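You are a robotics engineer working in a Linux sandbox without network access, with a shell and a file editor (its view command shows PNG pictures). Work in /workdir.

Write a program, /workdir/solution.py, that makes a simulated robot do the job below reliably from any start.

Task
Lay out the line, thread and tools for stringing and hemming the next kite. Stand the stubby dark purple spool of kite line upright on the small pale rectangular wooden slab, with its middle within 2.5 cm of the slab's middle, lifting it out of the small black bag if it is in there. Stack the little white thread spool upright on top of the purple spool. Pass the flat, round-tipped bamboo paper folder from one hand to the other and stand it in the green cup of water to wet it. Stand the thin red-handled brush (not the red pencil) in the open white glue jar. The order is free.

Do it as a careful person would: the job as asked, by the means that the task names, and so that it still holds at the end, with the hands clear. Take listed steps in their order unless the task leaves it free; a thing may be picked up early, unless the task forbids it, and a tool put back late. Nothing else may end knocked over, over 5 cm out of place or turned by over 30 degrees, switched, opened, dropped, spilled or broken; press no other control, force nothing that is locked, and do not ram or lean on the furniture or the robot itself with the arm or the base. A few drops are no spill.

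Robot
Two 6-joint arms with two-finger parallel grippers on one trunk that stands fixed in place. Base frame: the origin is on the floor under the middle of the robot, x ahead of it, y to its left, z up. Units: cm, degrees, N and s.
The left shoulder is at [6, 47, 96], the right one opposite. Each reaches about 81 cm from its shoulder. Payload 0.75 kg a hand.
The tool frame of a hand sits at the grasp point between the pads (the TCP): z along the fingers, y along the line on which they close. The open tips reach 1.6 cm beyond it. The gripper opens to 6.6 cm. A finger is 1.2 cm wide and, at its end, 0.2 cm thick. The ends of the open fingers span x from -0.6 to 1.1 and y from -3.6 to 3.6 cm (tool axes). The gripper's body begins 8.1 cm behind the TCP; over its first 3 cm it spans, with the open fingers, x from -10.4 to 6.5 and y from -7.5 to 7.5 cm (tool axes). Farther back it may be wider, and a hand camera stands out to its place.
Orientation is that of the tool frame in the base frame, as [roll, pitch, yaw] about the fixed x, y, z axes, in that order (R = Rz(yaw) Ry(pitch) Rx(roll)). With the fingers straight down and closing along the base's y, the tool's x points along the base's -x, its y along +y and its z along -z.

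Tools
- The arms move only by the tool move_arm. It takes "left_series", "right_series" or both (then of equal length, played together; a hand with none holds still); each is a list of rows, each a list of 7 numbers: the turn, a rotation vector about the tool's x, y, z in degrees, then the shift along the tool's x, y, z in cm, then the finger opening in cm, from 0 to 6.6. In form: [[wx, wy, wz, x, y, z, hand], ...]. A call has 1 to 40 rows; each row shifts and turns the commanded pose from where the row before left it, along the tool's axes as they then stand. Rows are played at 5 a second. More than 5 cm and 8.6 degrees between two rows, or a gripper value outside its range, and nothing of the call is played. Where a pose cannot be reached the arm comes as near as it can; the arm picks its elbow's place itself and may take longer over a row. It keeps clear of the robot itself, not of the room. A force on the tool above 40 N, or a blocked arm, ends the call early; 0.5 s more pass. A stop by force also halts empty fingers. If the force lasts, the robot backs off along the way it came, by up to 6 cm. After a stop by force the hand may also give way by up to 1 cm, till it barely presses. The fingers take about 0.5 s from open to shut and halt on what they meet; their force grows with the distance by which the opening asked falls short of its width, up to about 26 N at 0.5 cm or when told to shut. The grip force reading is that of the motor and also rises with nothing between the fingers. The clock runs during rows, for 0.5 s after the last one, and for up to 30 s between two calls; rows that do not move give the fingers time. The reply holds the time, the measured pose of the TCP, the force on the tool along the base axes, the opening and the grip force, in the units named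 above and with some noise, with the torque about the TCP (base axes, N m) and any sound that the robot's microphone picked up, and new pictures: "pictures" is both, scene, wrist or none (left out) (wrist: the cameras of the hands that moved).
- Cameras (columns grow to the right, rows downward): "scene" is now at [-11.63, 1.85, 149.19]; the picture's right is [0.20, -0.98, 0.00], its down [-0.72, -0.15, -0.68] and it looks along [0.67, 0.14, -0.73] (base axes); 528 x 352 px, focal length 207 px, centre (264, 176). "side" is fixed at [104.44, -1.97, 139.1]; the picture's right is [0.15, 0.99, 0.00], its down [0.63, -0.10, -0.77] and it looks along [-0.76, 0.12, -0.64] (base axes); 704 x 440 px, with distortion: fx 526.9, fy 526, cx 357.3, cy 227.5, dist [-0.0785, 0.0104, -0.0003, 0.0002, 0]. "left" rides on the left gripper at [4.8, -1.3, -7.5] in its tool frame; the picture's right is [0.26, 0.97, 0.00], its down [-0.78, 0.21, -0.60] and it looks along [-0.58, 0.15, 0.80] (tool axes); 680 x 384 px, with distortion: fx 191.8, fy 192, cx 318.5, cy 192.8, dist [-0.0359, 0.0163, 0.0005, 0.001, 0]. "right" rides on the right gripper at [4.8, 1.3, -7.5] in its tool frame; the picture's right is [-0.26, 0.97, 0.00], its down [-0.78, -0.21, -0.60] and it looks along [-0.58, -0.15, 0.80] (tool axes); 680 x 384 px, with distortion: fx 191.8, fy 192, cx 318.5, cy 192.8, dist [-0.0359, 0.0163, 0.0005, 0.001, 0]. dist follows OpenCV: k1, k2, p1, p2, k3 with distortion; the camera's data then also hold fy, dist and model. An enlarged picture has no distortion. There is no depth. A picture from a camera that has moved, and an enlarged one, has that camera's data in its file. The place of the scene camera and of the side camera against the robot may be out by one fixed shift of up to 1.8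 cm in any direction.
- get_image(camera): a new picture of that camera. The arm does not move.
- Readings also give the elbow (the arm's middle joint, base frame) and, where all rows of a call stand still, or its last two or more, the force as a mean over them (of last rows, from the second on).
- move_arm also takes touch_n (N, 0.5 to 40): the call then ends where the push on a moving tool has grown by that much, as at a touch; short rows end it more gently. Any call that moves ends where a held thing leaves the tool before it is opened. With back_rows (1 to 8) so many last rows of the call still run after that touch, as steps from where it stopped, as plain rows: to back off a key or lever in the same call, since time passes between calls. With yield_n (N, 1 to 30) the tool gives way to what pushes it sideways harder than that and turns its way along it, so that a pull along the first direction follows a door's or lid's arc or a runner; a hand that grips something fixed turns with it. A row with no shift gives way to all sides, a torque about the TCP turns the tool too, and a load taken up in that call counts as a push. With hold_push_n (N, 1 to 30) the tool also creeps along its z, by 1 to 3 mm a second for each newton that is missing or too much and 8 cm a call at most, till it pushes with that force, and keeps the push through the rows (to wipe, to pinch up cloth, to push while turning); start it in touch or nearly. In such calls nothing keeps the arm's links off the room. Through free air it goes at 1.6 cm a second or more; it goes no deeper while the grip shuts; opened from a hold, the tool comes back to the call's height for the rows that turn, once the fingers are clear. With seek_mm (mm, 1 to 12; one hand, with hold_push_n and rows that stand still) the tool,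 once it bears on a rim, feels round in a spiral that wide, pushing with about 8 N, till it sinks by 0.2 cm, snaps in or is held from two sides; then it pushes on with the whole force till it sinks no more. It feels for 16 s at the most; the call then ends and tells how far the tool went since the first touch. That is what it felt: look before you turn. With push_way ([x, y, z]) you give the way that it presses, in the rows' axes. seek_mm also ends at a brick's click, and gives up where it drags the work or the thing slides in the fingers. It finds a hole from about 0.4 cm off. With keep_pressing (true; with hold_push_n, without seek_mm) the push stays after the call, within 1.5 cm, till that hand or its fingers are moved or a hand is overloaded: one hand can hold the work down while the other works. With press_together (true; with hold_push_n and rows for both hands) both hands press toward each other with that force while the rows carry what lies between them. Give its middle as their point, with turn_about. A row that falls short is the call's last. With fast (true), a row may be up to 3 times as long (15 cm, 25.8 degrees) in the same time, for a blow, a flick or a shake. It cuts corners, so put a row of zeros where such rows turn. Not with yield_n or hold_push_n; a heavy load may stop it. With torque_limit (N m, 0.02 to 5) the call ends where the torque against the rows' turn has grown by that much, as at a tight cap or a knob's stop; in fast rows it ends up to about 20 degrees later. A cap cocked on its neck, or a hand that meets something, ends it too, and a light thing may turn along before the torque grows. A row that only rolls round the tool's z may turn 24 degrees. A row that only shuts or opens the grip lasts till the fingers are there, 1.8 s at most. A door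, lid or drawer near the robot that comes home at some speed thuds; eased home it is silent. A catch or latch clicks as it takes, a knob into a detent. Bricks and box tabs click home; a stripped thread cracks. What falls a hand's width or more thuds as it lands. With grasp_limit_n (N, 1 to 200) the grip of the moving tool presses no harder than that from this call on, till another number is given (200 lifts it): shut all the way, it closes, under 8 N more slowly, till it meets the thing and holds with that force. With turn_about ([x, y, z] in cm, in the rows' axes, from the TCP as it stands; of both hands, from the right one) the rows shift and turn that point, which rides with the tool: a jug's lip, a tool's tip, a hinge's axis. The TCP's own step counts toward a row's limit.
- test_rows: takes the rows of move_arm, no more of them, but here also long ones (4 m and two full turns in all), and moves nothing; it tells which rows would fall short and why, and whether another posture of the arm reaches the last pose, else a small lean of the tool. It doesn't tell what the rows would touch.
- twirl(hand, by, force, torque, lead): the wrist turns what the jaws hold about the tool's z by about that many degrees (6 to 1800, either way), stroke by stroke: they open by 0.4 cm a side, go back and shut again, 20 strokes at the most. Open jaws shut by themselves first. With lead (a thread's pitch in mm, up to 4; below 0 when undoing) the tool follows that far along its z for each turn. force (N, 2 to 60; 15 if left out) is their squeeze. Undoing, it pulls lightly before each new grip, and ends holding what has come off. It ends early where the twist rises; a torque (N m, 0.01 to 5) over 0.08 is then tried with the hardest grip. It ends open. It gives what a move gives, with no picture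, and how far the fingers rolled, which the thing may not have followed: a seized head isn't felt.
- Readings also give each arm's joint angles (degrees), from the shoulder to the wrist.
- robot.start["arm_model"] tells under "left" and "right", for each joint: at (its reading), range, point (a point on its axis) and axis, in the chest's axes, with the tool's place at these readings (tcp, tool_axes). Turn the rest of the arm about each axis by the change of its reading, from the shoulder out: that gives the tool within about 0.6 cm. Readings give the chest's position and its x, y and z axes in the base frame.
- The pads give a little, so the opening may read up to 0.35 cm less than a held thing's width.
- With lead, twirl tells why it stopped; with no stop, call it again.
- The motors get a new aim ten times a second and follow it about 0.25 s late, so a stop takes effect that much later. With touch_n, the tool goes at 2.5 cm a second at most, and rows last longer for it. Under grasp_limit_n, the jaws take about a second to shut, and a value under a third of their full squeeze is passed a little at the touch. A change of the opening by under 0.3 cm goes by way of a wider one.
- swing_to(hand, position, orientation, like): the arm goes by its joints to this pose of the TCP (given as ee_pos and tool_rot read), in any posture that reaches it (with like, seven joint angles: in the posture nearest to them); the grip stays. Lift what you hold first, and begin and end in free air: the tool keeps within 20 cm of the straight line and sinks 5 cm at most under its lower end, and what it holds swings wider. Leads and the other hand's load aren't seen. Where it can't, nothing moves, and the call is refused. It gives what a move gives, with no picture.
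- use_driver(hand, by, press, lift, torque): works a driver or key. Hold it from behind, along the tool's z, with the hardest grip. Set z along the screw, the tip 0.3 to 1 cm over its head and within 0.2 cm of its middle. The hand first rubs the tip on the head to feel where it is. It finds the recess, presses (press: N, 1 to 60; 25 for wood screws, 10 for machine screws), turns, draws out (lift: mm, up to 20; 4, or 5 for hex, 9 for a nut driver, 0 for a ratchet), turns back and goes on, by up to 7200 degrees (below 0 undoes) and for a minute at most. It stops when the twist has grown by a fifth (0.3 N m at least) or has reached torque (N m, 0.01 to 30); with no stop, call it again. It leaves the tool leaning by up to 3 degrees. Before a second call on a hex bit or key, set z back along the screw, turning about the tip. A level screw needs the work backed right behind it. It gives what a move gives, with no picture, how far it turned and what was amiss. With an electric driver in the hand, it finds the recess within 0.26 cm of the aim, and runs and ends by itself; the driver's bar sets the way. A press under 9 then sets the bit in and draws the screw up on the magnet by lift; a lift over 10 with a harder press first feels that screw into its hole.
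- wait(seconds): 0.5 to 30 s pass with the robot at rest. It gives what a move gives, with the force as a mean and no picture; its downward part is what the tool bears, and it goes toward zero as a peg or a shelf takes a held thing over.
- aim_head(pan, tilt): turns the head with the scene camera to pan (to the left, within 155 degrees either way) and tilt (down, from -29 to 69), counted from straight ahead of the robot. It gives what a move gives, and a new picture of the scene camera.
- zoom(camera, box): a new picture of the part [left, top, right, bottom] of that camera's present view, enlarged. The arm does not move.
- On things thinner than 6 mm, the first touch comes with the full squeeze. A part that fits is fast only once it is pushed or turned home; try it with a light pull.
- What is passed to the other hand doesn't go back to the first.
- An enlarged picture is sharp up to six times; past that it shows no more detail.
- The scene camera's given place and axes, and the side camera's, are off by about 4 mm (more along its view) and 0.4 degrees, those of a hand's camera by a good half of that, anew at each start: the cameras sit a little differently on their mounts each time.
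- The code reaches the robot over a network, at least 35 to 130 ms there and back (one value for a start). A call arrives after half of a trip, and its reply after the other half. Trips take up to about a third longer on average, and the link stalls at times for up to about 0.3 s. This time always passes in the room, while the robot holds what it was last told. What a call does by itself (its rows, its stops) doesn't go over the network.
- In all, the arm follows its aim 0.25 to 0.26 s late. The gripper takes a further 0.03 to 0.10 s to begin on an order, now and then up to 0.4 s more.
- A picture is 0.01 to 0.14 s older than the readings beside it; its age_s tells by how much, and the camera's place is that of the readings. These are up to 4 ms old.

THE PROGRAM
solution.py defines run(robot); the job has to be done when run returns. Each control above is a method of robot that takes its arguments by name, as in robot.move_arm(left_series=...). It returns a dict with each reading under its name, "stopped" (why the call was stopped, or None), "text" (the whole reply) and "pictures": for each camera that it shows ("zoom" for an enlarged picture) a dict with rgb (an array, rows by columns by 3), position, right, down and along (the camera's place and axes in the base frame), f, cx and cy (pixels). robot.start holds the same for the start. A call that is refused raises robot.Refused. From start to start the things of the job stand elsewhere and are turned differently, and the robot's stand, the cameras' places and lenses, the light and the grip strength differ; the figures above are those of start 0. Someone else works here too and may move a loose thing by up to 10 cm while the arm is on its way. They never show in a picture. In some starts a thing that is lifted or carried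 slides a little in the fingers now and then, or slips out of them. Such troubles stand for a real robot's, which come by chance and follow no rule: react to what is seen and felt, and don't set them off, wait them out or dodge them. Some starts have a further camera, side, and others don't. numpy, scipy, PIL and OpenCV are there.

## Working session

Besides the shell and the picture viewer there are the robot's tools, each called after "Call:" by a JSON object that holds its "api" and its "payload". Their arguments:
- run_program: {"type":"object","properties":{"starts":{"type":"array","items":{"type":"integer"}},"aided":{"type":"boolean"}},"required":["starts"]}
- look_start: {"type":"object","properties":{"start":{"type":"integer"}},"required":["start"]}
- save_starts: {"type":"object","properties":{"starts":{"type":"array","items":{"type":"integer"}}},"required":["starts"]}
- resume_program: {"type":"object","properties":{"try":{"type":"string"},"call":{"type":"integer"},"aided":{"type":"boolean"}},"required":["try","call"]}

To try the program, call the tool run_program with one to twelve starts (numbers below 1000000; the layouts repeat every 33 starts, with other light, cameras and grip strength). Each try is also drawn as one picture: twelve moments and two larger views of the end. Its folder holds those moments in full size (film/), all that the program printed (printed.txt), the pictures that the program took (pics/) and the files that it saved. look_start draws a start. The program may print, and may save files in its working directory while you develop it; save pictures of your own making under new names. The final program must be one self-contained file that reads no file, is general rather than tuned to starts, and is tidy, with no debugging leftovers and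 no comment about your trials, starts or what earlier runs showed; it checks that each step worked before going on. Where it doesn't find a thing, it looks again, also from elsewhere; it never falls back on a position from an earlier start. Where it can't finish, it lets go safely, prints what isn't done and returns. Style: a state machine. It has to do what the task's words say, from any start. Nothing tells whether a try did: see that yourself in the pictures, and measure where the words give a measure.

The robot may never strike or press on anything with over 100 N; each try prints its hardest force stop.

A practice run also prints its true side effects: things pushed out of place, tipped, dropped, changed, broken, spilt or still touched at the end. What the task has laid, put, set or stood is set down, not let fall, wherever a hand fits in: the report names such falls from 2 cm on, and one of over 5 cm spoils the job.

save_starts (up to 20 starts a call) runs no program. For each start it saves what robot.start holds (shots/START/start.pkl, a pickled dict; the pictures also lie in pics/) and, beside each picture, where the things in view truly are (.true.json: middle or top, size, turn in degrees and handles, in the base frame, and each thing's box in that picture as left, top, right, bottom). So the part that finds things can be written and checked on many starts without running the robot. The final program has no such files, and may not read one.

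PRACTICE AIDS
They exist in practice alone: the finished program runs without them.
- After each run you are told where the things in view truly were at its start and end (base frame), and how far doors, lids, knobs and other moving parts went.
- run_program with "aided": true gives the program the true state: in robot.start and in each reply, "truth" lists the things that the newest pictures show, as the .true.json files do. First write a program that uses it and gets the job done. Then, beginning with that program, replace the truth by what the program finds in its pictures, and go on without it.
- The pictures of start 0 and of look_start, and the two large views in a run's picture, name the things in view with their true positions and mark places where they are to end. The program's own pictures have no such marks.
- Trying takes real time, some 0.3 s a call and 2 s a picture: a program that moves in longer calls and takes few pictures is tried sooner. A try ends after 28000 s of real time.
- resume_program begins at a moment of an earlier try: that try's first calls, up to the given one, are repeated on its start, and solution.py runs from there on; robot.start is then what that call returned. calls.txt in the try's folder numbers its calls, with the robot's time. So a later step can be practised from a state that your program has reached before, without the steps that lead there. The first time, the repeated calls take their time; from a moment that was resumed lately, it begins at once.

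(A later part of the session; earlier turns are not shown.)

Call:
{"api": "run_program", "payload": {"starts": [407,408,409,410,411,412,413,414,415,416,417], "aided": false}}

```text
start 407: the program ran to its end; ended at 245 s after 175 calls; force stops 0; side effects: none; picture: runs/030_start407/film.png
truly, at the start (base frame, cm): line spool middle [55.0, -19.2, 73.8], turned -29.0 degrees; dye sample board middle [39.9, -1.1, 72.2], turned -88.0 degrees; thread spool middle [25.3, -0.7, 73.9], turned -158.0 degrees; bamboo paper folder middle [40.6, -20.3, 72.1], turned -133.0 degrees; rinse cup middle [32.8, 31.1, 76.1], turned 99.0 degrees; glue brush middle [43.4, 12.1, 72.1], turned 2.0 degrees; glue jar middle [45.1, 19.1, 76.4], turned 6.0 degrees; paper offcut middle [53.5, -10.8, 72.0], its own corners [[49.9, -9.4, 71.8], [51.0, -12.0, 71.8], [54.4, -12.3, 72.1], [56.8, -9.5, 71.8]], 100% lying open; small open bag middle [55.5, -17.8, 73.4]; paper offcut middle [54.0, -3.7, 72.0], its own corners [[51.8, 0.2, 71.8], [52.8, -5.0, 72.2], [55.7, -8.0, 71.8], [54.9, 2.4, 71.8]], 100% lying open; paper offcut middle [57.3, -8.5, 72.0], its own corners [[55.2, -7.7, 71.9], [55.7, -8.7, 71.9], [59.5, -9.9, 71.8], [58.1, -7.8, 71.8]], 100% lying open; paper offcut middle [59.7, -6.4, 72.0], its own corners [[59.2, -3.9, 71.8], [58.3, -8.0, 71.8], [60.8, -7.3, 72.0], [60.9, -5.3, 71.8]], 100% lying open; paper offcut middle [57.2, -0.3, 71.9], its own corners [[55.0, 2.7, 71.8], [51.9, 0.5, 71.8], [60.8, -3.6, 71.8], [60.5, -0.3, 71.8]], 100% lying open
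truly, at the end (base frame, cm): line spool middle [39.9, -1.3, 74.7], turned -8.0 degrees; dye sample board middle [39.9, -1.1, 72.2], turned -88.0 degrees; thread spool middle [40.0, -1.2, 78.8], turned 108.0 degrees; bamboo paper folder middle [33.6, 29.5, 78.6], turned 115.0 degrees; rinse cup middle [32.8, 31.1, 76.1], turned 99.0 degrees; glue brush middle [44.9, 17.2, 80.5], turned 84.0 degrees; glue jar middle [45.1, 19.1, 76.4], turned 6.0 degrees; small open bag middle [55.4, -18.0, 73.4]; paper offcut middle [53.5, -10.8, 72.0], its own corners [[49.9, -9.4, 71.8], [51.0, -12.0, 71.8], [54.4, -12.3, 72.1], [56.8, -9.5, 71.8]], 100% lying open; paper offcut middle [57.3, -8.5, 72.0], its own corners [[55.2, -7.7, 71.9], [55.7, -8.7, 71.9], [59.5, -9.9, 71.8], [58.1, -7.8, 71.8]], 100% lying open; paper strip middle [73.3, -25.0, 72.0], its own corners [[64.8, -23.2, 72.0], [65.1, -25.7, 72.0], [82.0, -26.1, 72.0], [81.3, -24.0, 72.0]], 100% lying open
Setback: the paper folder has slipped out
Setback: the right arm fell short: stopped in row 1 (right hand): the held thing left the tool; the commanded pose is now the measured one
All done.

start 408: the program ran to its end; ended at 229 s after 143 calls; force stops 0; side effects: none; picture: runs/030_start408/film.png
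truly, at the start (base frame, cm): line spool middle [41.2, -11.0, 74.7], turned 32.0 degrees; dye sample board middle [44.6, -9.5, 72.2], turned -12.0 degrees; thread spool middle [30.7, -8.4, 73.9], turned 66.0 degrees; bamboo paper folder middle [35.3, -27.3, 72.1], turned -30.0 degrees; rinse cup middle [36.2, 16.4, 76.1], turned 12.0 degrees; glue brush middle [31.3, 4.8, 72.1], turned 174.0 degrees; glue jar middle [52.7, 23.1, 76.4], turned 54.0 degrees; small open bag middle [45.4, -18.6, 74.3]; paper offcut middle [53.4, -20.5, 71.9], its own corners [[49.6, -19.4, 71.8], [51.0, -21.9, 71.8], [54.4, -22.0, 72.0], [56.6, -19.0, 71.8]], 100% lying open; paper offcut middle [54.0, -13.7, 72.0], its own corners [[51.8, -9.8, 71.8], [52.8, -15.0, 72.2], [55.7, -18.0, 71.8], [54.9, -7.6, 71.8]], 100% lying open; paper offcut middle [57.3, -18.5, 72.0], its own corners [[55.2, -17.7, 71.9], [55.6, -18.7, 71.9], [59.5, -19.9, 71.8], [58.1, -17.8, 71.8]], 100% lying open; paper offcut middle [59.7, -16.4, 72.0], its own corners [[59.2, -13.9, 71.8], [58.3, -18.0, 71.8], [60.8, -17.3, 72.0], [60.9, -15.3, 71.8]], 100% lying open; paper offcut middle [57.2, -10.3, 71.9], its own corners [[55.0, -7.3, 71.8], [51.9, -9.5, 71.8], [60.8, -13.6, 71.8], [60.5, -10.3, 71.8]], 100% lying open; paper offcut middle [60.2, -7.0, 71.9], its own corners [[58.2, -5.7, 72.3], [58.5, -9.4, 71.9], [61.7, -10.5, 71.8], [61.8, -4.5, 71.8]], 100% lying open
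truly, at the end (base frame, cm): line spool middle [44.6, -9.5, 74.7], turned 142.0 degrees; dye sample board middle [44.6, -9.5, 72.2], turned -12.0 degrees; thread spool middle [44.6, -9.6, 78.8], turned -20.0 degrees; bamboo paper folder middle [37.9, 17.0, 78.7], turned -160.0 degrees; rinse cup middle [36.2, 16.4, 76.1], turned 12.0 degrees; glue brush middle [53.2, 21.3, 80.6], turned 99.0 degrees; glue jar middle [52.7, 23.1, 76.4], turned 54.0 degrees; small open bag middle [45.4, -18.5, 74.0]; paper offcut middle [53.4, -20.5, 71.9], its own corners [[49.6, -19.4, 71.8], [51.0, -21.9, 71.8], [54.4, -22.0, 72.0], [56.6, -19.0, 71.8]], 100% lying open; paper offcut middle [57.3, -18.5, 72.0], its own corners [[55.2, -17.7, 71.9], [55.6, -18.7, 71.9], [59.5, -19.9, 71.8], [58.1, -17.8, 71.8]], 100% lying open; paper offcut middle [54.0, -13.7, 72.0], its own corners [[51.8, -9.8, 71.8], [52.8, -15.0, 72.2], [55.7, -18.0, 71.8], [54.9, -7.6, 71.8]], 100% lying open; paper offcut middle [59.7, -16.4, 72.0], its own corners [[59.2, -13.9, 71.8], [58.3, -18.0, 71.8], [60.8, -17.3, 72.0], [60.9, -15.3, 71.8]], 100% lying open; paper offcut middle [57.2, -10.3, 71.9], its own corners [[55.0, -7.3, 71.8], [51.9, -9.5, 71.8], [60.8, -13.6, 71.8], [60.5, -10.3, 71.8]], 100% lying open; paper strip middle [73.3, -35.0, 72.0], its own corners [[64.8, -33.2, 72.0], [65.1, -35.7, 72.0], [82.0, -36.1, 72.0], [81.3, -34.0, 72.0]], 100% lying open
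All done.

start 409: the program ran to its end; ended at 217 s after 145 calls; force stops 0; side effects: none; picture: runs/030_start409/film.png
truly, at the start (base frame, cm): line spool middle [47.4, -20.1, 73.8], turned -154.0 degrees; dye sample board middle [40.2, -3.5, 72.2], turned -180.0 degrees; thread spool middle [33.5, 10.9, 73.9], turned -75.0 degrees; bamboo paper folder middle [32.8, -20.3, 72.1], turned 19.0 degrees; rinse cup middle [40.5, 23.8, 76.1], turned 124.0 degrees; glue brush middle [35.0, 16.1, 72.1], turned -179.0 degrees; glue jar middle [58.9, 15.5, 76.4], turned -85.0 degrees; paper offcut middle [53.5, -10.8, 72.0], its own corners [[49.9, -9.4, 71.8], [51.0, -12.0, 71.8], [54.4, -12.3, 72.1], [56.8, -9.5, 71.8]], 100% lying open; small open bag middle [55.5, -17.8, 73.4]; paper offcut middle [54.0, -3.7, 72.0], its own corners [[51.8, 0.2, 71.8], [52.8, -5.0, 72.2], [55.7, -8.0, 71.8], [54.9, 2.4, 71.8]], 100% lying open; paper offcut middle [57.3, -8.5, 72.0], its own corners [[55.2, -7.7, 71.9], [55.7, -8.7, 71.9], [59.5, -10.0, 71.8], [58.1, -7.8, 71.8]], 100% lying open; paper offcut middle [57.2, -0.3, 71.9], its own corners [[55.0, 2.7, 71.8], [51.9, 0.4, 71.8], [60.8, -3.6, 71.8], [60.5, -0.3, 71.8]], 100% lying open; paper offcut middle [59.7, -6.4, 72.0], its own corners [[59.2, -3.9, 71.8], [58.3, -8.0, 71.8], [60.8, -7.3, 72.0], [60.9, -5.3, 71.8]], 100% lying open; paper offcut middle [60.2, 3.0, 71.9], its own corners [[58.2, 4.3, 72.3], [58.5, 0.6, 71.9], [61.7, -0.5, 71.8], [61.8, 5.4, 71.8]], 100% lying open
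truly, at the end (base frame, cm): line spool middle [40.0, -3.5, 74.7], turned -123.0 degrees; dye sample board middle [40.2, -3.5, 72.2], turned -180.0 degrees; thread spool middle [40.0, -3.3, 78.8], turned 128.0 degrees; bamboo paper folder middle [42.0, 24.9, 78.7], turned -144.0 degrees; rinse cup middle [40.5, 23.8, 76.1], turned 124.0 degrees; glue brush middle [59.6, 13.8, 80.6], turned 113.0 degrees; glue jar middle [58.9, 15.5, 76.4], turned -85.0 degrees; small open bag middle [55.5, -17.8, 73.4]; paper offcut middle [53.5, -10.8, 72.0], its own corners [[49.9, -9.4, 71.8], [51.0, -12.0, 71.8], [54.4, -12.3, 72.1], [56.8, -9.5, 71.8]], 100% lying open; paper offcut middle [57.3, -8.5, 72.0], its own corners [[55.2, -7.7, 71.9], [55.7, -8.7, 71.9], [59.5, -10.0, 71.8], [58.1, -7.8, 71.8]], 100% lying open; paper strip middle [73.3, -25.0, 72.0], its own corners [[64.8, -23.2, 72.0], [65.1, -25.7, 72.0], [82.0, -26.1, 72.0], [81.3, -24.0, 72.0]], 100% lying open
All done.

start 410: the program ran to its end; ended at 217 s after 141 calls; force stops 0; side effects: none; picture: runs/030_start410/film.png
truly, at the start (base frame, cm): line spool middle [49.7, -12.4, 73.9], turned 98.0 degrees; dye sample board middle [46.0, -2.0, 72.2], turned 0.0 degrees; thread spool middle [32.6, 5.9, 73.9], turned -96.0 degrees; bamboo paper folder middle [36.2, -11.9, 72.1], turned -103.0 degrees; rinse cup middle [39.7, 29.3, 76.1], turned -43.0 degrees; glue brush middle [40.6, 17.4, 72.1], turned -17.0 degrees; glue jar middle [58.5, 10.8, 76.4], turned 82.0 degrees; paper offcut middle [58.5, -10.8, 72.0], its own corners [[54.9, -9.4, 71.8], [56.0, -12.0, 71.8], [59.4, -12.3, 72.1], [61.8, -9.5, 71.8]], 100% lying open; paper offcut middle [59.0, -3.7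, 72.0], its own corners [[56.8, 0.2, 71.8], [57.8, -5.0, 72.2], [60.7, -8.0, 71.8], [59.9, 2.4, 71.8]], 100% lying open; small open bag middle [60.6, -17.7, 73.4]; paper offcut middle [62.3, -8.5, 72.0], its own corners [[60.2, -7.7, 71.9], [60.7, -8.7, 71.9], [64.5, -10.0, 71.8], [63.1, -7.8, 71.8]], 100% lying open; paper offcut middle [62.2, -0.3, 71.9], its own corners [[60.0, 2.7, 71.8], [56.9, 0.4, 71.8], [65.8, -3.6, 71.8], [65.5, -0.3, 71.8]], 100% lying open
truly, at the end (base frame, cm): line spool middle [46.0, -2.2, 74.7], turned 74.0 degrees; dye sample board middle [46.0, -2.0, 72.2], turned 0.0 degrees; thread spool middle [45.9, -2.2, 78.8], turned -113.0 degrees; bamboo paper folder middle [41.1, 30.6, 78.9], turned -139.0 degrees; rinse cup middle [39.7, 29.3, 76.1], turned -43.0 degrees; glue brush middle [59.0, 9.5, 79.9], turned 103.0 degrees; glue jar middle [58.5, 10.8, 76.4], turned 82.0 degrees; small open bag middle [60.6, -17.7, 73.4]; paper offcut middle [58.5, -10.8, 72.0], its own corners [[54.9, -9.4, 71.8], [56.0, -12.0, 71.8], [59.4, -12.3, 72.1], [61.8, -9.5, 71.8]], 100% lying open; paper offcut middle [62.3, -8.5, 72.0], its own corners [[60.2, -7.7, 71.9], [60.7, -8.7, 71.9], [64.5, -10.0, 71.8], [63.1, -7.8, 71.8]], 100% lying open
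All done.

start 411: the program ran to its end; ended at 226 s after 158 calls; force stops 0; side effects: none; picture: runs/030_start411/film.png
truly, at the start (base frame, cm): line spool middle [49.6, -19.1, 73.8], turned -173.0 degrees; dye sample board middle [36.0, -2.0, 72.2], turned 0.0 degrees; thread spool middle [25.0, -8.4, 73.9], turned 116.0 degrees; bamboo paper folder middle [31.8, -17.9, 72.1], turned -22.0 degrees; rinse cup middle [28.6, 29.7, 76.1], turned 131.0 degrees; glue brush middle [28.8, 15.6, 72.1], turned -137.0 degrees; glue jar middle [45.6, 12.3, 76.4], turned -17.0 degrees; small open bag middle [50.5, -17.8, 73.4]; paper offcut middle [48.5, -10.8, 72.0], its own corners [[44.9, -9.4, 71.8], [46.0, -12.0, 71.8], [49.4, -12.3, 72.1], [51.8, -9.5, 71.8]], 100% lying open; paper offcut middle [49.0, -3.7, 72.0], its own corners [[46.8, 0.2, 71.8], [47.8, -5.0, 72.2], [50.7, -8.0, 71.8], [49.9, 2.4, 71.8]], 100% lying open; paper offcut middle [52.2, -0.3, 71.9], its own corners [[50.0, 2.7, 71.8], [46.9, 0.5, 71.8], [55.8, -3.6, 71.8], [55.5, -0.3, 71.8]], 100% lying open; paper offcut middle [55.2, 3.0, 71.9], its own corners [[53.2, 4.3, 72.3], [53.5, 0.6, 71.9], [56.7, -0.5, 71.8], [56.8, 5.5, 71.8]], 100% lying open; paper offcut middle [52.3, -8.5, 72.0], its own corners [[50.2, -7.7, 71.9], [50.7, -8.7, 71.9], [54.5, -9.9, 71.8], [53.1, -7.8, 71.8]], 100% lying open; paper offcut middle [54.7, -6.4, 72.0], its own corners [[54.2, -3.9, 71.8], [53.3, -8.0, 71.8], [55.8, -7.3, 72.0], [55.9, -5.3, 71.8]], 100% lying open
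truly, at the end (base frame, cm): line spool middle [36.0, -1.9, 74.7], turned -109.0 degrees; dye sample board middle [36.0, -2.0, 72.2], turned 0.0 degrees; thread spool middle [35.7, -1.9, 78.8], turned 49.0 degrees; bamboo paper folder middle [29.6, 28.1, 78.8], turned 123.0 degrees; rinse cup middle [28.6, 29.7, 76.1], turned 131.0 degrees; glue brush middle [44.9, 10.6, 80.6], turned 61.0 degrees; glue jar middle [45.6, 12.3, 76.4], turned -16.0 degrees; small open bag middle [50.4, -17.9, 73.4]; paper offcut middle [48.5, -10.8, 72.0], its own corners [[44.9, -9.4, 71.8], [46.0, -12.0, 71.8], [49.4, -12.3, 72.1], [51.8, -9.5, 71.8]], 100% lying open; paper strip middle [68.3, -25.0, 72.0], its own corners [[59.8, -23.2, 72.0], [60.1, -25.7, 72.0], [77.0, -26.1, 72.0], [76.3, -24.0, 72.0]], 100% lying open; paper offcut middle [52.3, -8.5, 72.0], its own corners [[50.2, -7.7, 71.9], [50.7, -8.7, 71.9], [54.5, -9.9, 71.8], [53.1, -7.8, 71.8]], 100% lying open; paper offcut middle [54.7, -6.4, 72.0], its own corners [[54.2, -3.9, 71.8], [53.3, -8.0, 71.8], [55.8, -7.3, 72.0], [55.9, -5.3, 71.8]], 100% lying open; paper offcut middle [49.0, -3.7, 72.0], its own corners [[46.8, 0.2, 71.8], [47.8, -5.0, 72.2], [50.7, -8.0, 71.8], [49.9, 2.4, 71.8]], 100% lying open
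All done.

start 412: the program ran to its end; ended at 253 s after 159 calls; force stops 0; side effects: none; picture: runs/030_start412/film.png
truly, at the start (base frame, cm): line spool middle [55.5, -16.4, 73.8], turned -164.0 degrees; dye sample board middle [41.0, -2.0, 72.2], turned 0.0 degrees; thread spool middle [31.5, -1.1, 73.9], turned 104.0 degrees; bamboo paper folder middle [41.1, -22.0, 72.1], turned 141.0 degrees; rinse cup middle [32.6, 21.0, 76.1], turned 91.0 degrees; glue brush middle [31.5, 11.3, 72.1], turned -169.0 degrees; glue jar middle [50.4, 11.8, 76.4], turned -31.0 degrees; small open bag middle [55.5, -17.8, 73.4]; paper offcut middle [53.5, -10.8, 72.0], its own corners [[49.9, -9.4, 71.8], [51.0, -12.0, 71.8], [54.4, -12.3, 72.1], [56.8, -9.5, 71.8]], 100% lying open; paper offcut middle [57.3, -8.5, 72.0], its own corners [[55.2, -7.7, 71.9], [55.7, -8.7, 71.9], [59.5, -10.0, 71.8], [58.1, -7.8, 71.8]], 100% lying open; paper offcut middle [54.0, -3.7, 72.0], its own corners [[51.8, 0.2, 71.8], [52.8, -5.0, 72.2], [55.7, -8.0, 71.8], [54.9, 2.4, 71.8]], 100% lying open; paper offcut middle [59.7, -6.4, 72.0], its own corners [[59.2, -3.9, 71.8], [58.3, -8.0, 71.8], [60.8, -7.3, 72.0], [60.9, -5.3, 71.8]], 100% lying open; paper offcut middle [57.2, -0.3, 71.9], its own corners [[55.0, 2.7, 71.8], [51.9, 0.4, 71.8], [60.8, -3.6, 71.8], [60.5, -0.3, 71.8]], 100% lying open
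truly, at the end (base frame, cm): line spool middle [40.9, -2.1, 74.7], turned -74.0 degrees; dye sample board middle [41.0, -2.0, 72.2], turned 0.0 degrees; thread spool middle [40.8, -1.9, 78.8], turned -164.0 degrees; bamboo paper folder middle [34.4, 20.9, 78.7], turned 177.0 degrees; rinse cup middle [32.6, 21.0, 76.1], turned 91.0 degrees; glue brush middle [49.9, 10.0, 80.6], turned 84.0 degrees; glue jar middle [50.4, 11.8, 76.4], turned -31.0 degrees; small open bag middle [55.5, -17.8, 73.4]; paper offcut middle [53.5, -10.8, 72.0], its own corners [[49.9, -9.4, 71.8], [51.0, -12.0, 71.8], [54.4, -12.3, 72.1], [56.8, -9.5, 71.8]], 100% lying open; paper strip middle [73.3, -25.0, 72.0], its own corners [[64.8, -23.2, 72.0], [65.1, -25.7, 72.0], [82.0, -26.1, 72.0], [81.3, -24.0, 72.0]], 100% lying open; paper offcut middle [57.3, -8.5, 72.0], its own corners [[55.2, -7.7, 71.9], [55.7, -8.7, 71.9], [59.5, -10.0, 71.8], [58.1, -7.8, 71.8]], 100% lying open
All done.

start 413: the program ran to its end; ended at 218 s after 152 calls; force stops 0; side effects: none; picture: runs/030_start413/film.png
truly, at the start (base frame, cm): line spool middle [53.8, -22.6, 73.8], turned -129.0 degrees; dye sample board middle [41.7, -6.3, 72.2], turned 93.0 degrees; thread spool middle [26.7, -12.9, 73.9], turned 81.0 degrees; bamboo paper folder middle [33.2, -18.9, 72.1], turned 0.0 degrees; rinse cup middle [35.5, 16.9, 76.1], turned -74.0 degrees; glue brush middle [43.1, 4.4, 72.1], turned -10.0 degrees; glue jar middle [57.2, 25.7, 76.4], turned 81.0 degrees; paper offcut middle [54.0, -8.7, 72.0], its own corners [[51.8, -4.8, 71.8], [52.8, -10.0, 72.2], [55.7, -13.0, 71.8], [54.9, -2.6, 71.8]], 100% lying open
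truly, at the end (base frame, cm): line spool middle [41.8, -6.2, 74.7], turned -63.0 degrees; dye sample board middle [41.7, -6.3, 72.2], turned 93.0 degrees; thread spool middle [41.8, -6.4, 78.8], turned -23.0 degrees; bamboo paper folder middle [37.0, 17.9, 78.6], turned -147.0 degrees; rinse cup middle [35.5, 16.9, 76.1], turned -74.0 degrees; glue brush middle [57.7, 23.9, 80.6], turned 103.0 degrees; glue jar middle [57.2, 25.7, 76.4], turned 81.0 degrees; small open bag middle [55.5, -22.8, 73.4]; paper offcut middle [53.5, -15.8, 72.0], its own corners [[49.9, -14.4, 71.8], [51.0, -17.0, 71.8], [54.4, -17.3, 72.1], [56.8, -14.5, 71.8]], 100% lying open; paper offcut middle [57.3, -13.5, 72.0], its own corners [[55.2, -12.7, 71.9], [55.7, -13.7, 71.9], [59.5, -15.0, 71.8], [58.1, -12.8, 71.8]], 100% lying open; paper offcut middle [59.7, -11.4, 72.0], its own corners [[59.2, -8.9, 71.8], [58.3, -13.0, 71.8], [60.8, -12.3, 72.0], [60.9, -10.3, 71.8]], 100% lying open; paper offcut middle [54.0, -8.7, 72.0], its own corners [[51.8, -4.8, 71.8], [52.8, -10.0, 72.2], [55.7, -13.0, 71.8], [54.9, -2.6, 71.8]], 100% lying open; paper strip middle [73.3, -30.0, 72.0], its own corners [[64.8, -28.2, 72.0], [65.1, -30.7, 72.0], [82.0, -31.1, 72.0], [81.3, -29.0, 72.0]], 100% lying open; paper offcut middle [57.2, -5.3, 71.9], its own corners [[55.0, -2.3, 71.8], [51.9, -4.6, 71.8], [60.8, -8.6, 71.8], [60.5, -5.3, 71.8]], 100% lying open
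All done.

start 414: the program ran to its end; ended at 282 s after 193 calls; force stops 0; side effects: none; picture: runs/030_start414/film.png
truly, at the start (base frame, cm): line spool middle [51.8, -26.2, 73.8], turned -39.0 degrees; dye sample board middle [33.7, -4.0, 72.2], turned 1.0 degrees; thread spool middle [22.7, -10.6, 73.9], turned 87.0 degrees; bamboo paper folder middle [33.3, -19.7, 72.1], turned 142.0 degrees; rinse cup middle [25.2, 24.1, 76.1], turned 12.0 degrees; glue brush middle [27.7, 8.8, 72.1], turned -9.0 degrees; glue jar middle [53.4, 8.9, 76.4], turned 138.0 degrees; small open bag middle [50.5, -22.8, 73.4]; paper offcut middle [48.5, -15.8, 72.0], its own corners [[44.9, -14.4, 71.8], [46.0, -17.0, 71.8], [49.4, -17.3, 72.1], [51.8, -14.5, 71.8]], 100% lying open; paper offcut middle [52.3, -13.5, 72.0], its own corners [[50.2, -12.7, 71.9], [50.7, -13.7, 71.9], [54.5, -15.0, 71.8], [53.1, -12.8, 71.8]], 100% lying open; paper offcut middle [49.0, -8.7, 72.0], its own corners [[46.8, -4.8, 71.8], [47.8, -10.0, 72.2], [50.7, -13.0, 71.8], [49.9, -2.6, 71.8]], 100% lying open; paper offcut middle [54.7, -11.4, 72.0], its own corners [[54.2, -8.9, 71.8], [53.3, -13.0, 71.8], [55.8, -12.3, 72.0], [55.9, -10.3, 71.8]], 100% lying open; paper offcut middle [52.2, -5.3, 71.9], its own corners [[50.0, -2.3, 71.8], [46.9, -4.6, 71.8], [55.8, -8.6, 71.8], [55.5, -5.3, 71.8]], 100% lying open; paper offcut middle [55.2, -2.0, 71.9], its own corners [[53.2, -0.7, 72.3], [53.5, -4.4, 71.9], [56.7, -5.5, 71.8], [56.8, 0.4, 71.8]], 100% lying open; paper strip middle [68.3, -30.0, 72.0], its own corners [[59.8, -28.2, 72.0], [60.1, -30.7, 72.0], [77.0, -31.1, 72.0], [76.3, -29.0, 72.0]], 100% lying open
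truly, at the end (base frame, cm): line spool middle [33.7, -4.0, 74.7], turned 40.0 degrees; dye sample board middle [33.7, -4.0, 72.2], turned 1.0 degrees; thread spool middle [33.5, -4.2, 78.8], turned 20.0 degrees; bamboo paper folder middle [27.0, 24.1, 78.6], turned -179.0 degrees; rinse cup middle [25.2, 24.1, 76.1], turned 12.0 degrees; glue brush middle [52.7, 7.7, 79.9], turned 65.0 degrees; glue jar middle [53.4, 8.9, 76.4], turned 138.0 degrees; small open bag middle [51.0, -25.1, 73.4]; paper offcut middle [48.5, -15.8, 72.0], its own corners [[44.9, -14.4, 71.8], [46.0, -17.0, 71.8], [49.4, -17.3, 72.1], [51.8, -14.5, 71.8]], 100% lying open; paper offcut middle [52.3, -13.5, 72.0], its own corners [[50.2, -12.7, 71.9], [50.7, -13.7, 71.9], [54.5, -15.0, 71.8], [53.1, -12.8, 71.8]], 100% lying open; paper strip middle [68.3, -30.0, 72.0], its own corners [[59.8, -28.2, 72.0], [60.1, -30.7, 72.0], [77.0, -31.1, 72.0], [76.3, -29.0, 72.0]], 100% lying open; paper offcut middle [54.7, -11.4, 72.0], its own corners [[54.2, -8.9, 71.8], [53.3, -13.0, 71.8], [55.8, -12.3, 72.0], [55.9, -10.3, 71.8]], 100% lying open; paper offcut middle [49.0, -8.7, 72.0], its own corners [[46.8, -4.8, 71.8], [47.8, -10.0, 72.2], [50.7, -13.0, 71.8], [49.9, -2.6, 71.8]], 100% lying open; paper offcut middle [52.2, -5.3, 71.9], its own corners [[50.0, -2.3, 71.8], [46.9, -4.6, 71.8], [55.8, -8.6, 71.8], [55.5, -5.3, 71.8]], 100% lying open
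All done.

start 415: the program ran to its end; ended at 230 s after 154 calls; force stops 0; side effects: none; picture: runs/030_start415/film.png
truly, at the start (base frame, cm): line spool middle [56.9, -20.6, 73.8], turned 62.0 degrees; dye sample board middle [41.0, -7.0, 72.2], turned 0.0 degrees; thread spool middle [31.9, -5.3, 73.9], turned -130.0 degrees; bamboo paper folder middle [34.5, -22.2, 72.1], turned -43.0 degrees; rinse cup middle [31.1, 16.9, 76.1], turned 53.0 degrees; glue brush middle [42.6, 4.5, 72.1], turned 170.0 degrees; glue jar middle [52.2, 26.0, 76.4], turned -130.0 degrees; paper offcut middle [53.5, -15.8, 72.0], its own corners [[49.9, -14.4, 71.8], [51.0, -17.0, 71.8], [54.4, -17.3, 72.1], [56.8, -14.5, 71.8]], 100% lying open; small open bag middle [55.5, -22.8, 73.4]; paper offcut middle [54.0, -8.7, 72.0], its own corners [[51.8, -4.8, 71.8], [52.8, -10.0, 72.2], [55.7, -13.0, 71.8], [54.9, -2.6, 71.8]], 100% lying open; paper offcut middle [57.3, -13.5, 72.0], its own corners [[55.2, -12.7, 71.9], [55.7, -13.7, 71.9], [59.5, -15.0, 71.8], [58.1, -12.8, 71.8]], 100% lying open; paper offcut middle [59.7, -11.4, 72.0], its own corners [[59.2, -8.9, 71.8], [58.3, -13.0, 71.8], [60.8, -12.3, 72.0], [60.9, -10.3, 71.8]], 100% lying open; paper offcut middle [57.2, -5.3, 71.9], its own corners [[55.0, -2.3, 71.8], [51.9, -4.6, 71.8], [60.8, -8.6, 71.8], [60.5, -5.3, 71.8]], 100% lying open; paper offcut middle [60.2, -2.0, 71.9], its own corners [[58.2, -0.7, 72.3], [58.5, -4.4, 71.9], [61.7, -5.5, 71.8], [61.8, 0.4, 71.8]], 100% lying open
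truly, at the end (base frame, cm): line spool middle [41.1, -7.0, 74.7], turned 109.0 degrees; dye sample board middle [41.0, -7.0, 72.2], turned 0.0 degrees; thread spool middle [41.0, -7.1, 78.8], turned 134.0 degrees; bamboo paper folder middle [32.7, 17.8, 78.6], turned -150.0 degrees; rinse cup middle [31.1, 16.9, 76.1], turned 53.0 degrees; glue brush middle [52.4, 24.1, 80.6], turned 100.0 degrees; glue jar middle [52.2, 26.0, 76.4], turned -130.0 degrees; small open bag middle [55.5, -22.8, 73.4]; paper offcut middle [53.5, -15.8, 72.0], its own corners [[49.9, -14.4, 71.8], [51.0, -17.0, 71.8], [54.4, -17.3, 72.1], [56.8, -14.5, 71.8]], 100% lying open; paper offcut middle [57.3, -13.5, 72.0], its own corners [[55.2, -12.7, 71.9], [55.7, -13.7, 71.9], [59.5, -15.0, 71.8], [58.1, -12.8, 71.8]], 100% lying open; paper offcut middle [59.7, -11.4, 72.0], its own corners [[59.2, -8.9, 71.8], [58.3, -13.0, 71.8], [60.8, -12.3, 72.0], [60.9, -10.3, 71.8]], 100% lying open; paper offcut middle [54.0, -8.7, 72.0], its own corners [[51.8, -4.8, 71.8], [52.8, -10.0, 72.2], [55.7, -13.0, 71.8], [54.9, -2.6, 71.8]], 100% lying open; paper strip middle [73.3, -30.0, 72.0], its own corners [[64.8, -28.2, 72.0], [65.1, -30.7, 72.0], [82.0, -31.1, 72.0], [81.3, -29.0, 72.0]], 100% lying open; paper offcut middle [57.2, -5.3, 71.9], its own corners [[55.0, -2.3, 71.8], [51.9, -4.6, 71.8], [60.8, -8.6, 71.8], [60.5, -5.3, 71.8]], 100% lying open
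All done.

start 416: the program ran to its end; ended at 212 s after 150 calls; force stops 0; side effects: none; picture: runs/030_start416/film.png
truly, at the start (base frame, cm): line spool middle [56.4, -26.2, 73.8], turned 121.0 degrees; dye sample board middle [36.1, -14.2, 72.2], turned 156.0 degrees; thread spool middle [26.7, -0.4, 73.9], turned 36.0 degrees; bamboo paper folder middle [34.0, -28.4, 72.1], turned -15.0 degrees; rinse cup middle [29.0, 12.5, 76.1], turned 91.0 degrees; glue brush middle [48.4, 3.1, 72.1], turned 170.0 degrees; glue jar middle [50.7, 21.6, 76.4], turned -153.0 degrees; paper offcut middle [53.5, -20.8, 72.0], its own corners [[49.9, -19.4, 71.8], [51.0, -22.0, 71.8], [54.4, -22.3, 72.1], [56.8, -19.5, 71.8]], 100% lying open; small open bag middle [55.5, -27.8, 73.4]; paper offcut middle [54.0, -13.7, 72.0], its own corners [[51.8, -9.8, 71.8], [52.8, -15.0, 72.2], [55.7, -18.0, 71.8], [54.9, -7.6, 71.8]], 100% lying open; paper offcut middle [57.3, -18.5, 72.0], its own corners [[55.2, -17.7, 71.9], [55.7, -18.7, 71.9], [59.5, -20.0, 71.8], [58.1, -17.8, 71.8]], 100% lying open; paper offcut middle [57.2, -10.3, 71.9], its own corners [[55.0, -7.3, 71.8], [51.9, -9.6, 71.8], [60.8, -13.6, 71.8], [60.5, -10.3, 71.8]], 100% lying open; paper offcut middle [60.2, -7.0, 71.9], its own corners [[58.2, -5.7, 72.3], [58.5, -9.4, 71.9], [61.7, -10.5, 71.8], [61.8, -4.6, 71.8]], 100% lying open; paper offcut middle [59.7, -16.4, 72.0], its own corners [[59.2, -13.9, 71.8], [58.3, -18.0, 71.8], [60.8, -17.3, 72.0], [60.9, -15.3, 71.8]], 100% lying open
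truly, at the end (base frame, cm): line spool middle [36.1, -14.2, 74.7], turned -83.0 degrees; dye sample board middle [36.1, -14.2, 72.2], turned 156.0 degrees; thread spool middle [36.4, -14.1, 78.8], turned 18.0 degrees; bamboo paper folder middle [30.6, 13.3, 78.7], turned -152.0 degrees; rinse cup middle [29.0, 12.5, 76.1], turned 91.0 degrees; glue brush middle [51.0, 20.2, 79.9], turned 109.0 degrees; glue jar middle [50.7, 21.6, 76.4], turned -153.0 degrees; small open bag middle [55.5, -27.8, 73.4]; paper offcut middle [53.5, -20.8, 72.0], its own corners [[49.9, -19.4, 71.8], [51.0, -22.0, 71.8], [54.4, -22.3, 72.1], [56.8, -19.5, 71.8]], 100% lying open; paper offcut middle [57.3, -18.5, 72.0], its own corners [[55.2, -17.7, 71.9], [55.7, -18.7, 71.9], [59.5, -20.0, 71.8], [58.1, -17.8, 71.8]], 100% lying open; paper offcut middle [54.0, -13.7, 72.0], its own corners [[51.8, -9.8, 71.8], [52.8, -15.0, 72.2], [55.7, -18.0, 71.8], [54.9, -7.6, 71.8]], 100% lying open; paper offcut middle [59.7, -16.4, 72.0], its own corners [[59.2, -13.9, 71.8], [58.3, -18.0, 71.8], [60.8, -17.3, 72.0], [60.9, -15.3, 71.8]], 100% lying open; paper strip middle [73.3, -35.0, 72.0], its own corners [[64.8, -33.2, 72.0], [65.1, -35.7, 72.0], [82.0, -36.1, 72.0], [81.3, -34.0, 72.0]], 100% lying open; paper offcut middle [57.2, -10.3, 71.9], its own corners [[55.0, -7.3, 71.8], [51.9, -9.6, 71.8], [60.8, -13.6, 71.8], [60.5, -10.3, 71.8]], 100% lying open; paper offcut middle [60.2, -7.0, 71.9], its own corners [[58.2, -5.7, 72.3], [58.5, -9.4, 71.9], [61.7, -10.5, 71.8], [61.8, -4.6, 71.8]], 100% lying open
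All done.

start 417: the program ran to its end; ended at 222 s after 154 calls; force stops 0; side effects: none; picture: runs/030_start417/film.png
truly, at the start (base frame, cm): line spool middle [52.5, -24.9, 73.8], turned 20.0 degrees; dye sample board middle [42.0, -5.6, 72.2], turned -95.0 degrees; thread spool middle [26.1, -12.6, 73.9], turned -89.0 degrees; bamboo paper folder middle [35.6, -22.2, 72.1], turned -177.0 degrees; rinse cup middle [42.2, 26.7, 76.1], turned 92.0 degrees; glue brush middle [44.1, 14.3, 72.1], turned -173.0 degrees; glue jar middle [57.0, 25.7, 76.4], turned 19.0 degrees; paper offcut middle [53.5, -15.8, 72.0], its own corners [[49.9, -14.4, 71.8], [51.0, -17.0, 71.8], [54.4, -17.3, 72.1], [56.8, -14.5, 71.8]], 100% lying open; paper offcut middle [54.0, -8.7, 72.0], its own corners [[51.8, -4.8, 71.8], [52.8, -10.0, 72.2], [55.7, -13.0, 71.8], [54.9, -2.6, 71.8]], 100% lying open; paper offcut middle [57.2, -5.3, 71.9], its own corners [[55.0, -2.3, 71.8], [51.9, -4.5, 71.8], [60.8, -8.6, 71.8], [60.5, -5.3, 71.8]], 100% lying open; small open bag middle [55.5, -22.8, 73.4]; paper offcut middle [60.2, -2.0, 71.9], its own corners [[58.2, -0.7, 72.3], [58.5, -4.4, 71.9], [61.7, -5.5, 71.8], [61.8, 0.5, 71.8]], 100% lying open; paper offcut middle [57.3, -13.5, 72.0], its own corners [[55.2, -12.7, 71.9], [55.7, -13.7, 71.9], [59.5, -14.9, 71.8], [58.1, -12.8, 71.8]], 100% lying open; paper offcut middle [59.7, -11.4, 72.0], its own corners [[59.2, -8.9, 71.8], [58.3, -13.0, 71.8], [60.8, -12.3, 72.0], [60.9, -10.3, 71.8]], 100% lying open
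truly, at the end (base frame, cm): line spool middle [41.9, -5.5, 74.7], turned 33.0 degrees; dye sample board middle [42.0, -5.6, 72.2], turned -95.0 degrees; thread spool middle [42.1, -5.5, 78.8], turned -180.0 degrees; bamboo paper folder middle [43.3, 28.2, 78.8], turned -127.0 degrees; rinse cup middle [42.2, 26.7, 76.1], turned 92.0 degrees; glue brush middle [57.4, 23.9, 80.6], turned 100.0 degrees; glue jar middle [57.0, 25.7, 76.4], turned 19.0 degrees; small open bag middle [53.5, -23.4, 73.4]; paper offcut middle [53.5, -15.8, 72.0], its own corners [[49.9, -14.4, 71.8], [51.0, -17.0, 71.8], [54.4, -17.3, 72.1], [56.8, -14.5, 71.8]], 100% lying open; paper offcut middle [57.3, -13.5, 72.0], its own corners [[55.2, -12.7, 71.9], [55.7, -13.7, 71.9], [59.5, -14.9, 71.8], [58.1, -12.8, 71.8]], 100% lying open; paper offcut middle [54.0, -8.7, 72.0], its own corners [[51.8, -4.8, 71.8], [52.8, -10.0, 72.2], [55.7, -13.0, 71.8], [54.9, -2.6, 71.8]], 100% lying open; paper offcut middle [59.7, -11.4, 72.0], its own corners [[59.2, -8.9, 71.8], [58.3, -13.0, 71.8], [60.8, -12.3, 72.0], [60.9, -10.3, 71.8]], 100% lying open; paper strip middle [73.3, -30.0, 72.0], its own corners [[64.8, -28.2, 72.0], [65.1, -30.7, 72.0], [82.0, -31.1, 72.0], [81.3, -29.0, 72.0]], 100% lying open; paper offcut middle [57.2, -5.3, 71.9], its own corners [[55.0, -2.3, 71.8], [51.9, -4.5, 71.8], [60.8, -8.6, 71.8], [60.5, -5.3, 71.8]], 100% lying open
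All done.
```

View /workdir/runs/030_start407/film.png

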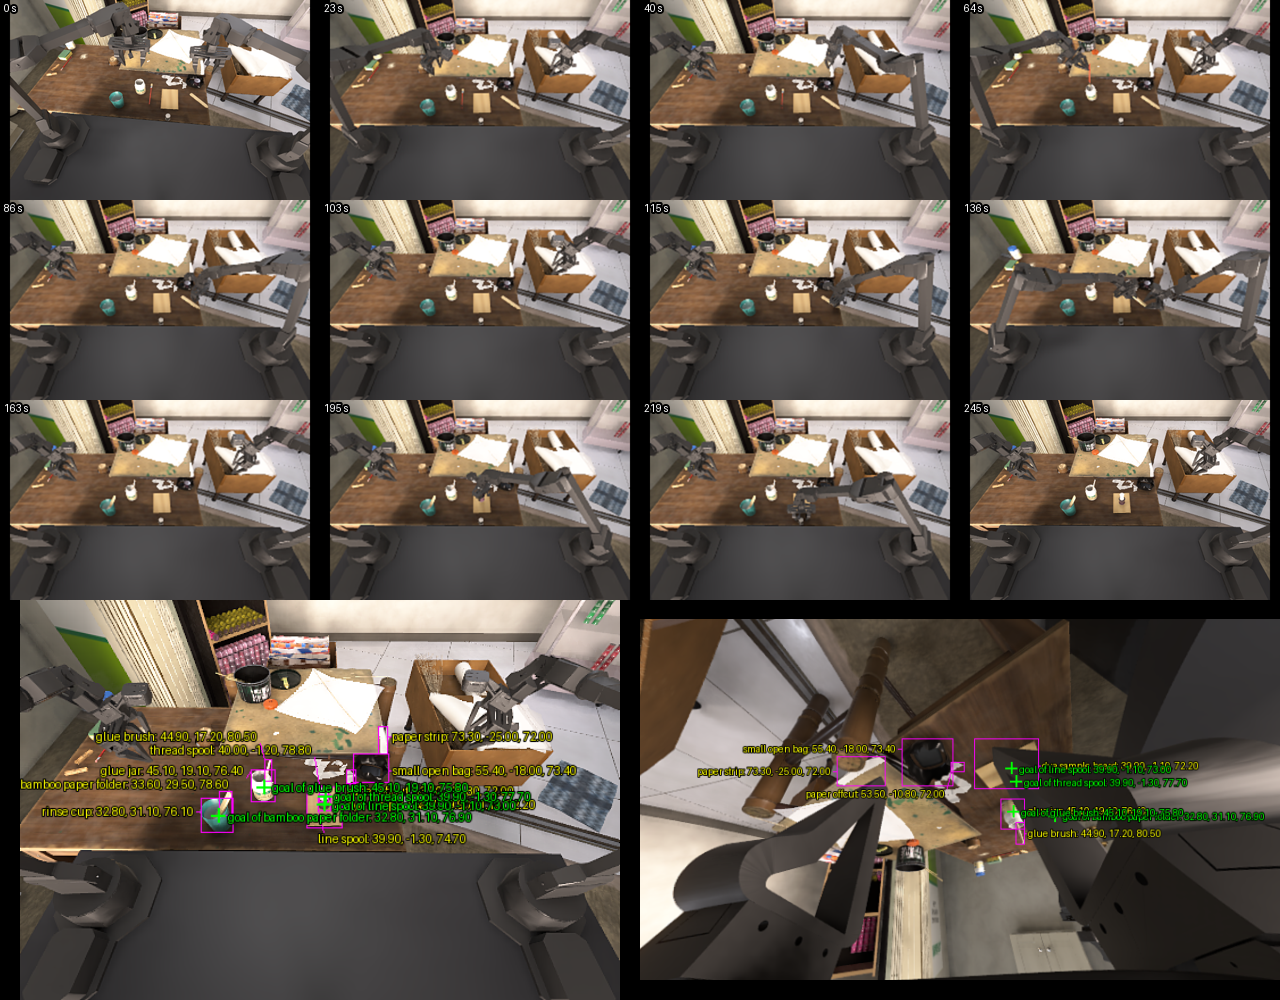

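```bash
cd /workdir && ls runs/030_start407 && head -c 1200 runs/030_start407/calls.txt; echo; awk '{print}' runs/030_start407/calls.txt | cut -c1-110 | grep -v -E "zoom|get_image" | sed -n 1,110p
```

```text
calls.txt
film
film.png
pics
printed.txt
solution.py
1 2.6 s swing_to
2 5.0 s swing_to
3 6.2 s aim_head
4 6.3 s zoom
5 6.4 s zoom
6 6.5 s zoom
7 6.7 s zoom
8 11.5 s get_image
9 11.7 s get_image
10 11.9 s get_image
11 12.2 s get_image
12 12.4 s zoom
13 12.6 s zoom
14 12.7 s zoom
15 12.8 s zoom
16 23.5 s move_arm
17 23.6 s get_image
18 28.2 s move_arm
19 28.3 s get_image
20 32.5 s move_arm
21 36.3 s move_arm
22 36.4 s get_image
23 39.8 s move_arm
24 39.9 s get_image
25 43.6 s move_arm
26 49.3 s move_arm
27 49.4 s get_image
28 49.6 s zoom
29 51.9 s move_arm
30 52.0 s get_image
31 52.2 s zoom
32 54.2 s move_arm
33 55.5 s move_arm
34 57.3 s move_arm
35 63.8 s move_arm
36 64.0 s get_image
37 64.3 s zoom
38 66.7 s move_arm
39 66.8 s get_image
40 67.2 s zoom
41 70.2 s move_arm
42 71.6 s move_arm
43 73.9 s move_arm
44 79.7 s move_arm
45 79.8 s get_image
46 80.1 s get_image
47 80.4 s zoom
48 80.5 s zoom
49 80.6 s zoom
50 80.9 s zoom
51 85.7 s move_arm
52 85.8 s get_image
53 86.1 s zoom
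54 88.4 s move_arm
55 88.5 s get_image
56 88.7 s zoom
57 90.7 s move_arm
58 92.0 s move_arm
59 93.8 s move_arm
60 94.0 s get_image
61 94.3 s zoom
62 95.1 s move_arm
63 96.1 s move_arm
64 97.5 s move_arm
65 99.8 s move_arm
66 100.6 s swing_to
67 103.2 s move_arm

1 2.6 s swing_to
2 5.0 s swing_to
3 6.2 s aim_head
16 23.5 s move_arm
18 28.2 s move_arm
20 32.5 s move_arm
21 36.3 s move_arm
23 39.8 s move_arm
25 43.6 s move_arm
26 49.3 s move_arm
29 51.9 s move_arm
32 54.2 s move_arm
33 55.5 s move_arm
34 57.3 s move_arm
35 63.8 s move_arm
38 66.7 s move_arm
41 70.2 s move_arm
42 71.6 s move_arm
43 73.9 s move_arm
44 79.7 s move_arm
51 85.7 s move_arm
54 88.4 s move_arm
57 90.7 s move_arm
58 92.0 s move_arm
59 93.8 s move_arm
62 95.1 s move_arm
63 96.1 s move_arm
64 97.5 s move_arm
65 99.8 s move_arm
66 100.6 s swing_to
67 103.2 s move_arm
74 108.9 s move_arm
77 111.3 s move_arm
80 113.5 s move_arm
81 114.7 s move_arm
82 116.5 s move_arm
85 121.8 s move_arm
86 126.1 s move_arm
89 128.4 s move_arm
92 131.3 s move_arm
93 132.7 s move_arm
94 134.3 s move_arm
95 136.4 s move_arm
96 138.6 s move_arm
97 141.5 s move_arm
98 146.7 s move_arm
101 149.7 s move_arm
104 153.2 s move_arm
105 154.6 s move_arm
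106 156.8 s move_arm
107 162.2 s move_arm
114 168.9 s move_arm
117 171.8 s move_arm
120 173.9 s move_arm
121 175.6 s move_arm
122 177.0 s move_arm
123 178.4 s move_arm
124 179.8 s move_arm
127 182.6 s move_arm
128 184.2 s move_arm
129 185.9 s move_arm
130 188.8 s move_arm
132 191.2 s move_arm
134 195.1 s move_arm
137 197.6 s move_arm
140 199.9 s move_arm
141 201.5 s move_arm
142 203.7 s move_arm
143 207.2 s move_arm
150 214.7 s move_arm
153 216.9 s move_arm
156 219.3 s move_arm
157 220.9 s move_arm
158 222.2 s move_arm
159 224.0 s move_arm
160 228.7 s move_arm
163 231.4 s move_arm
166 233.7 s move_arm
167 235.5 s move_arm
168 237.8 s move_arm
169 243.8 s move_arm
```

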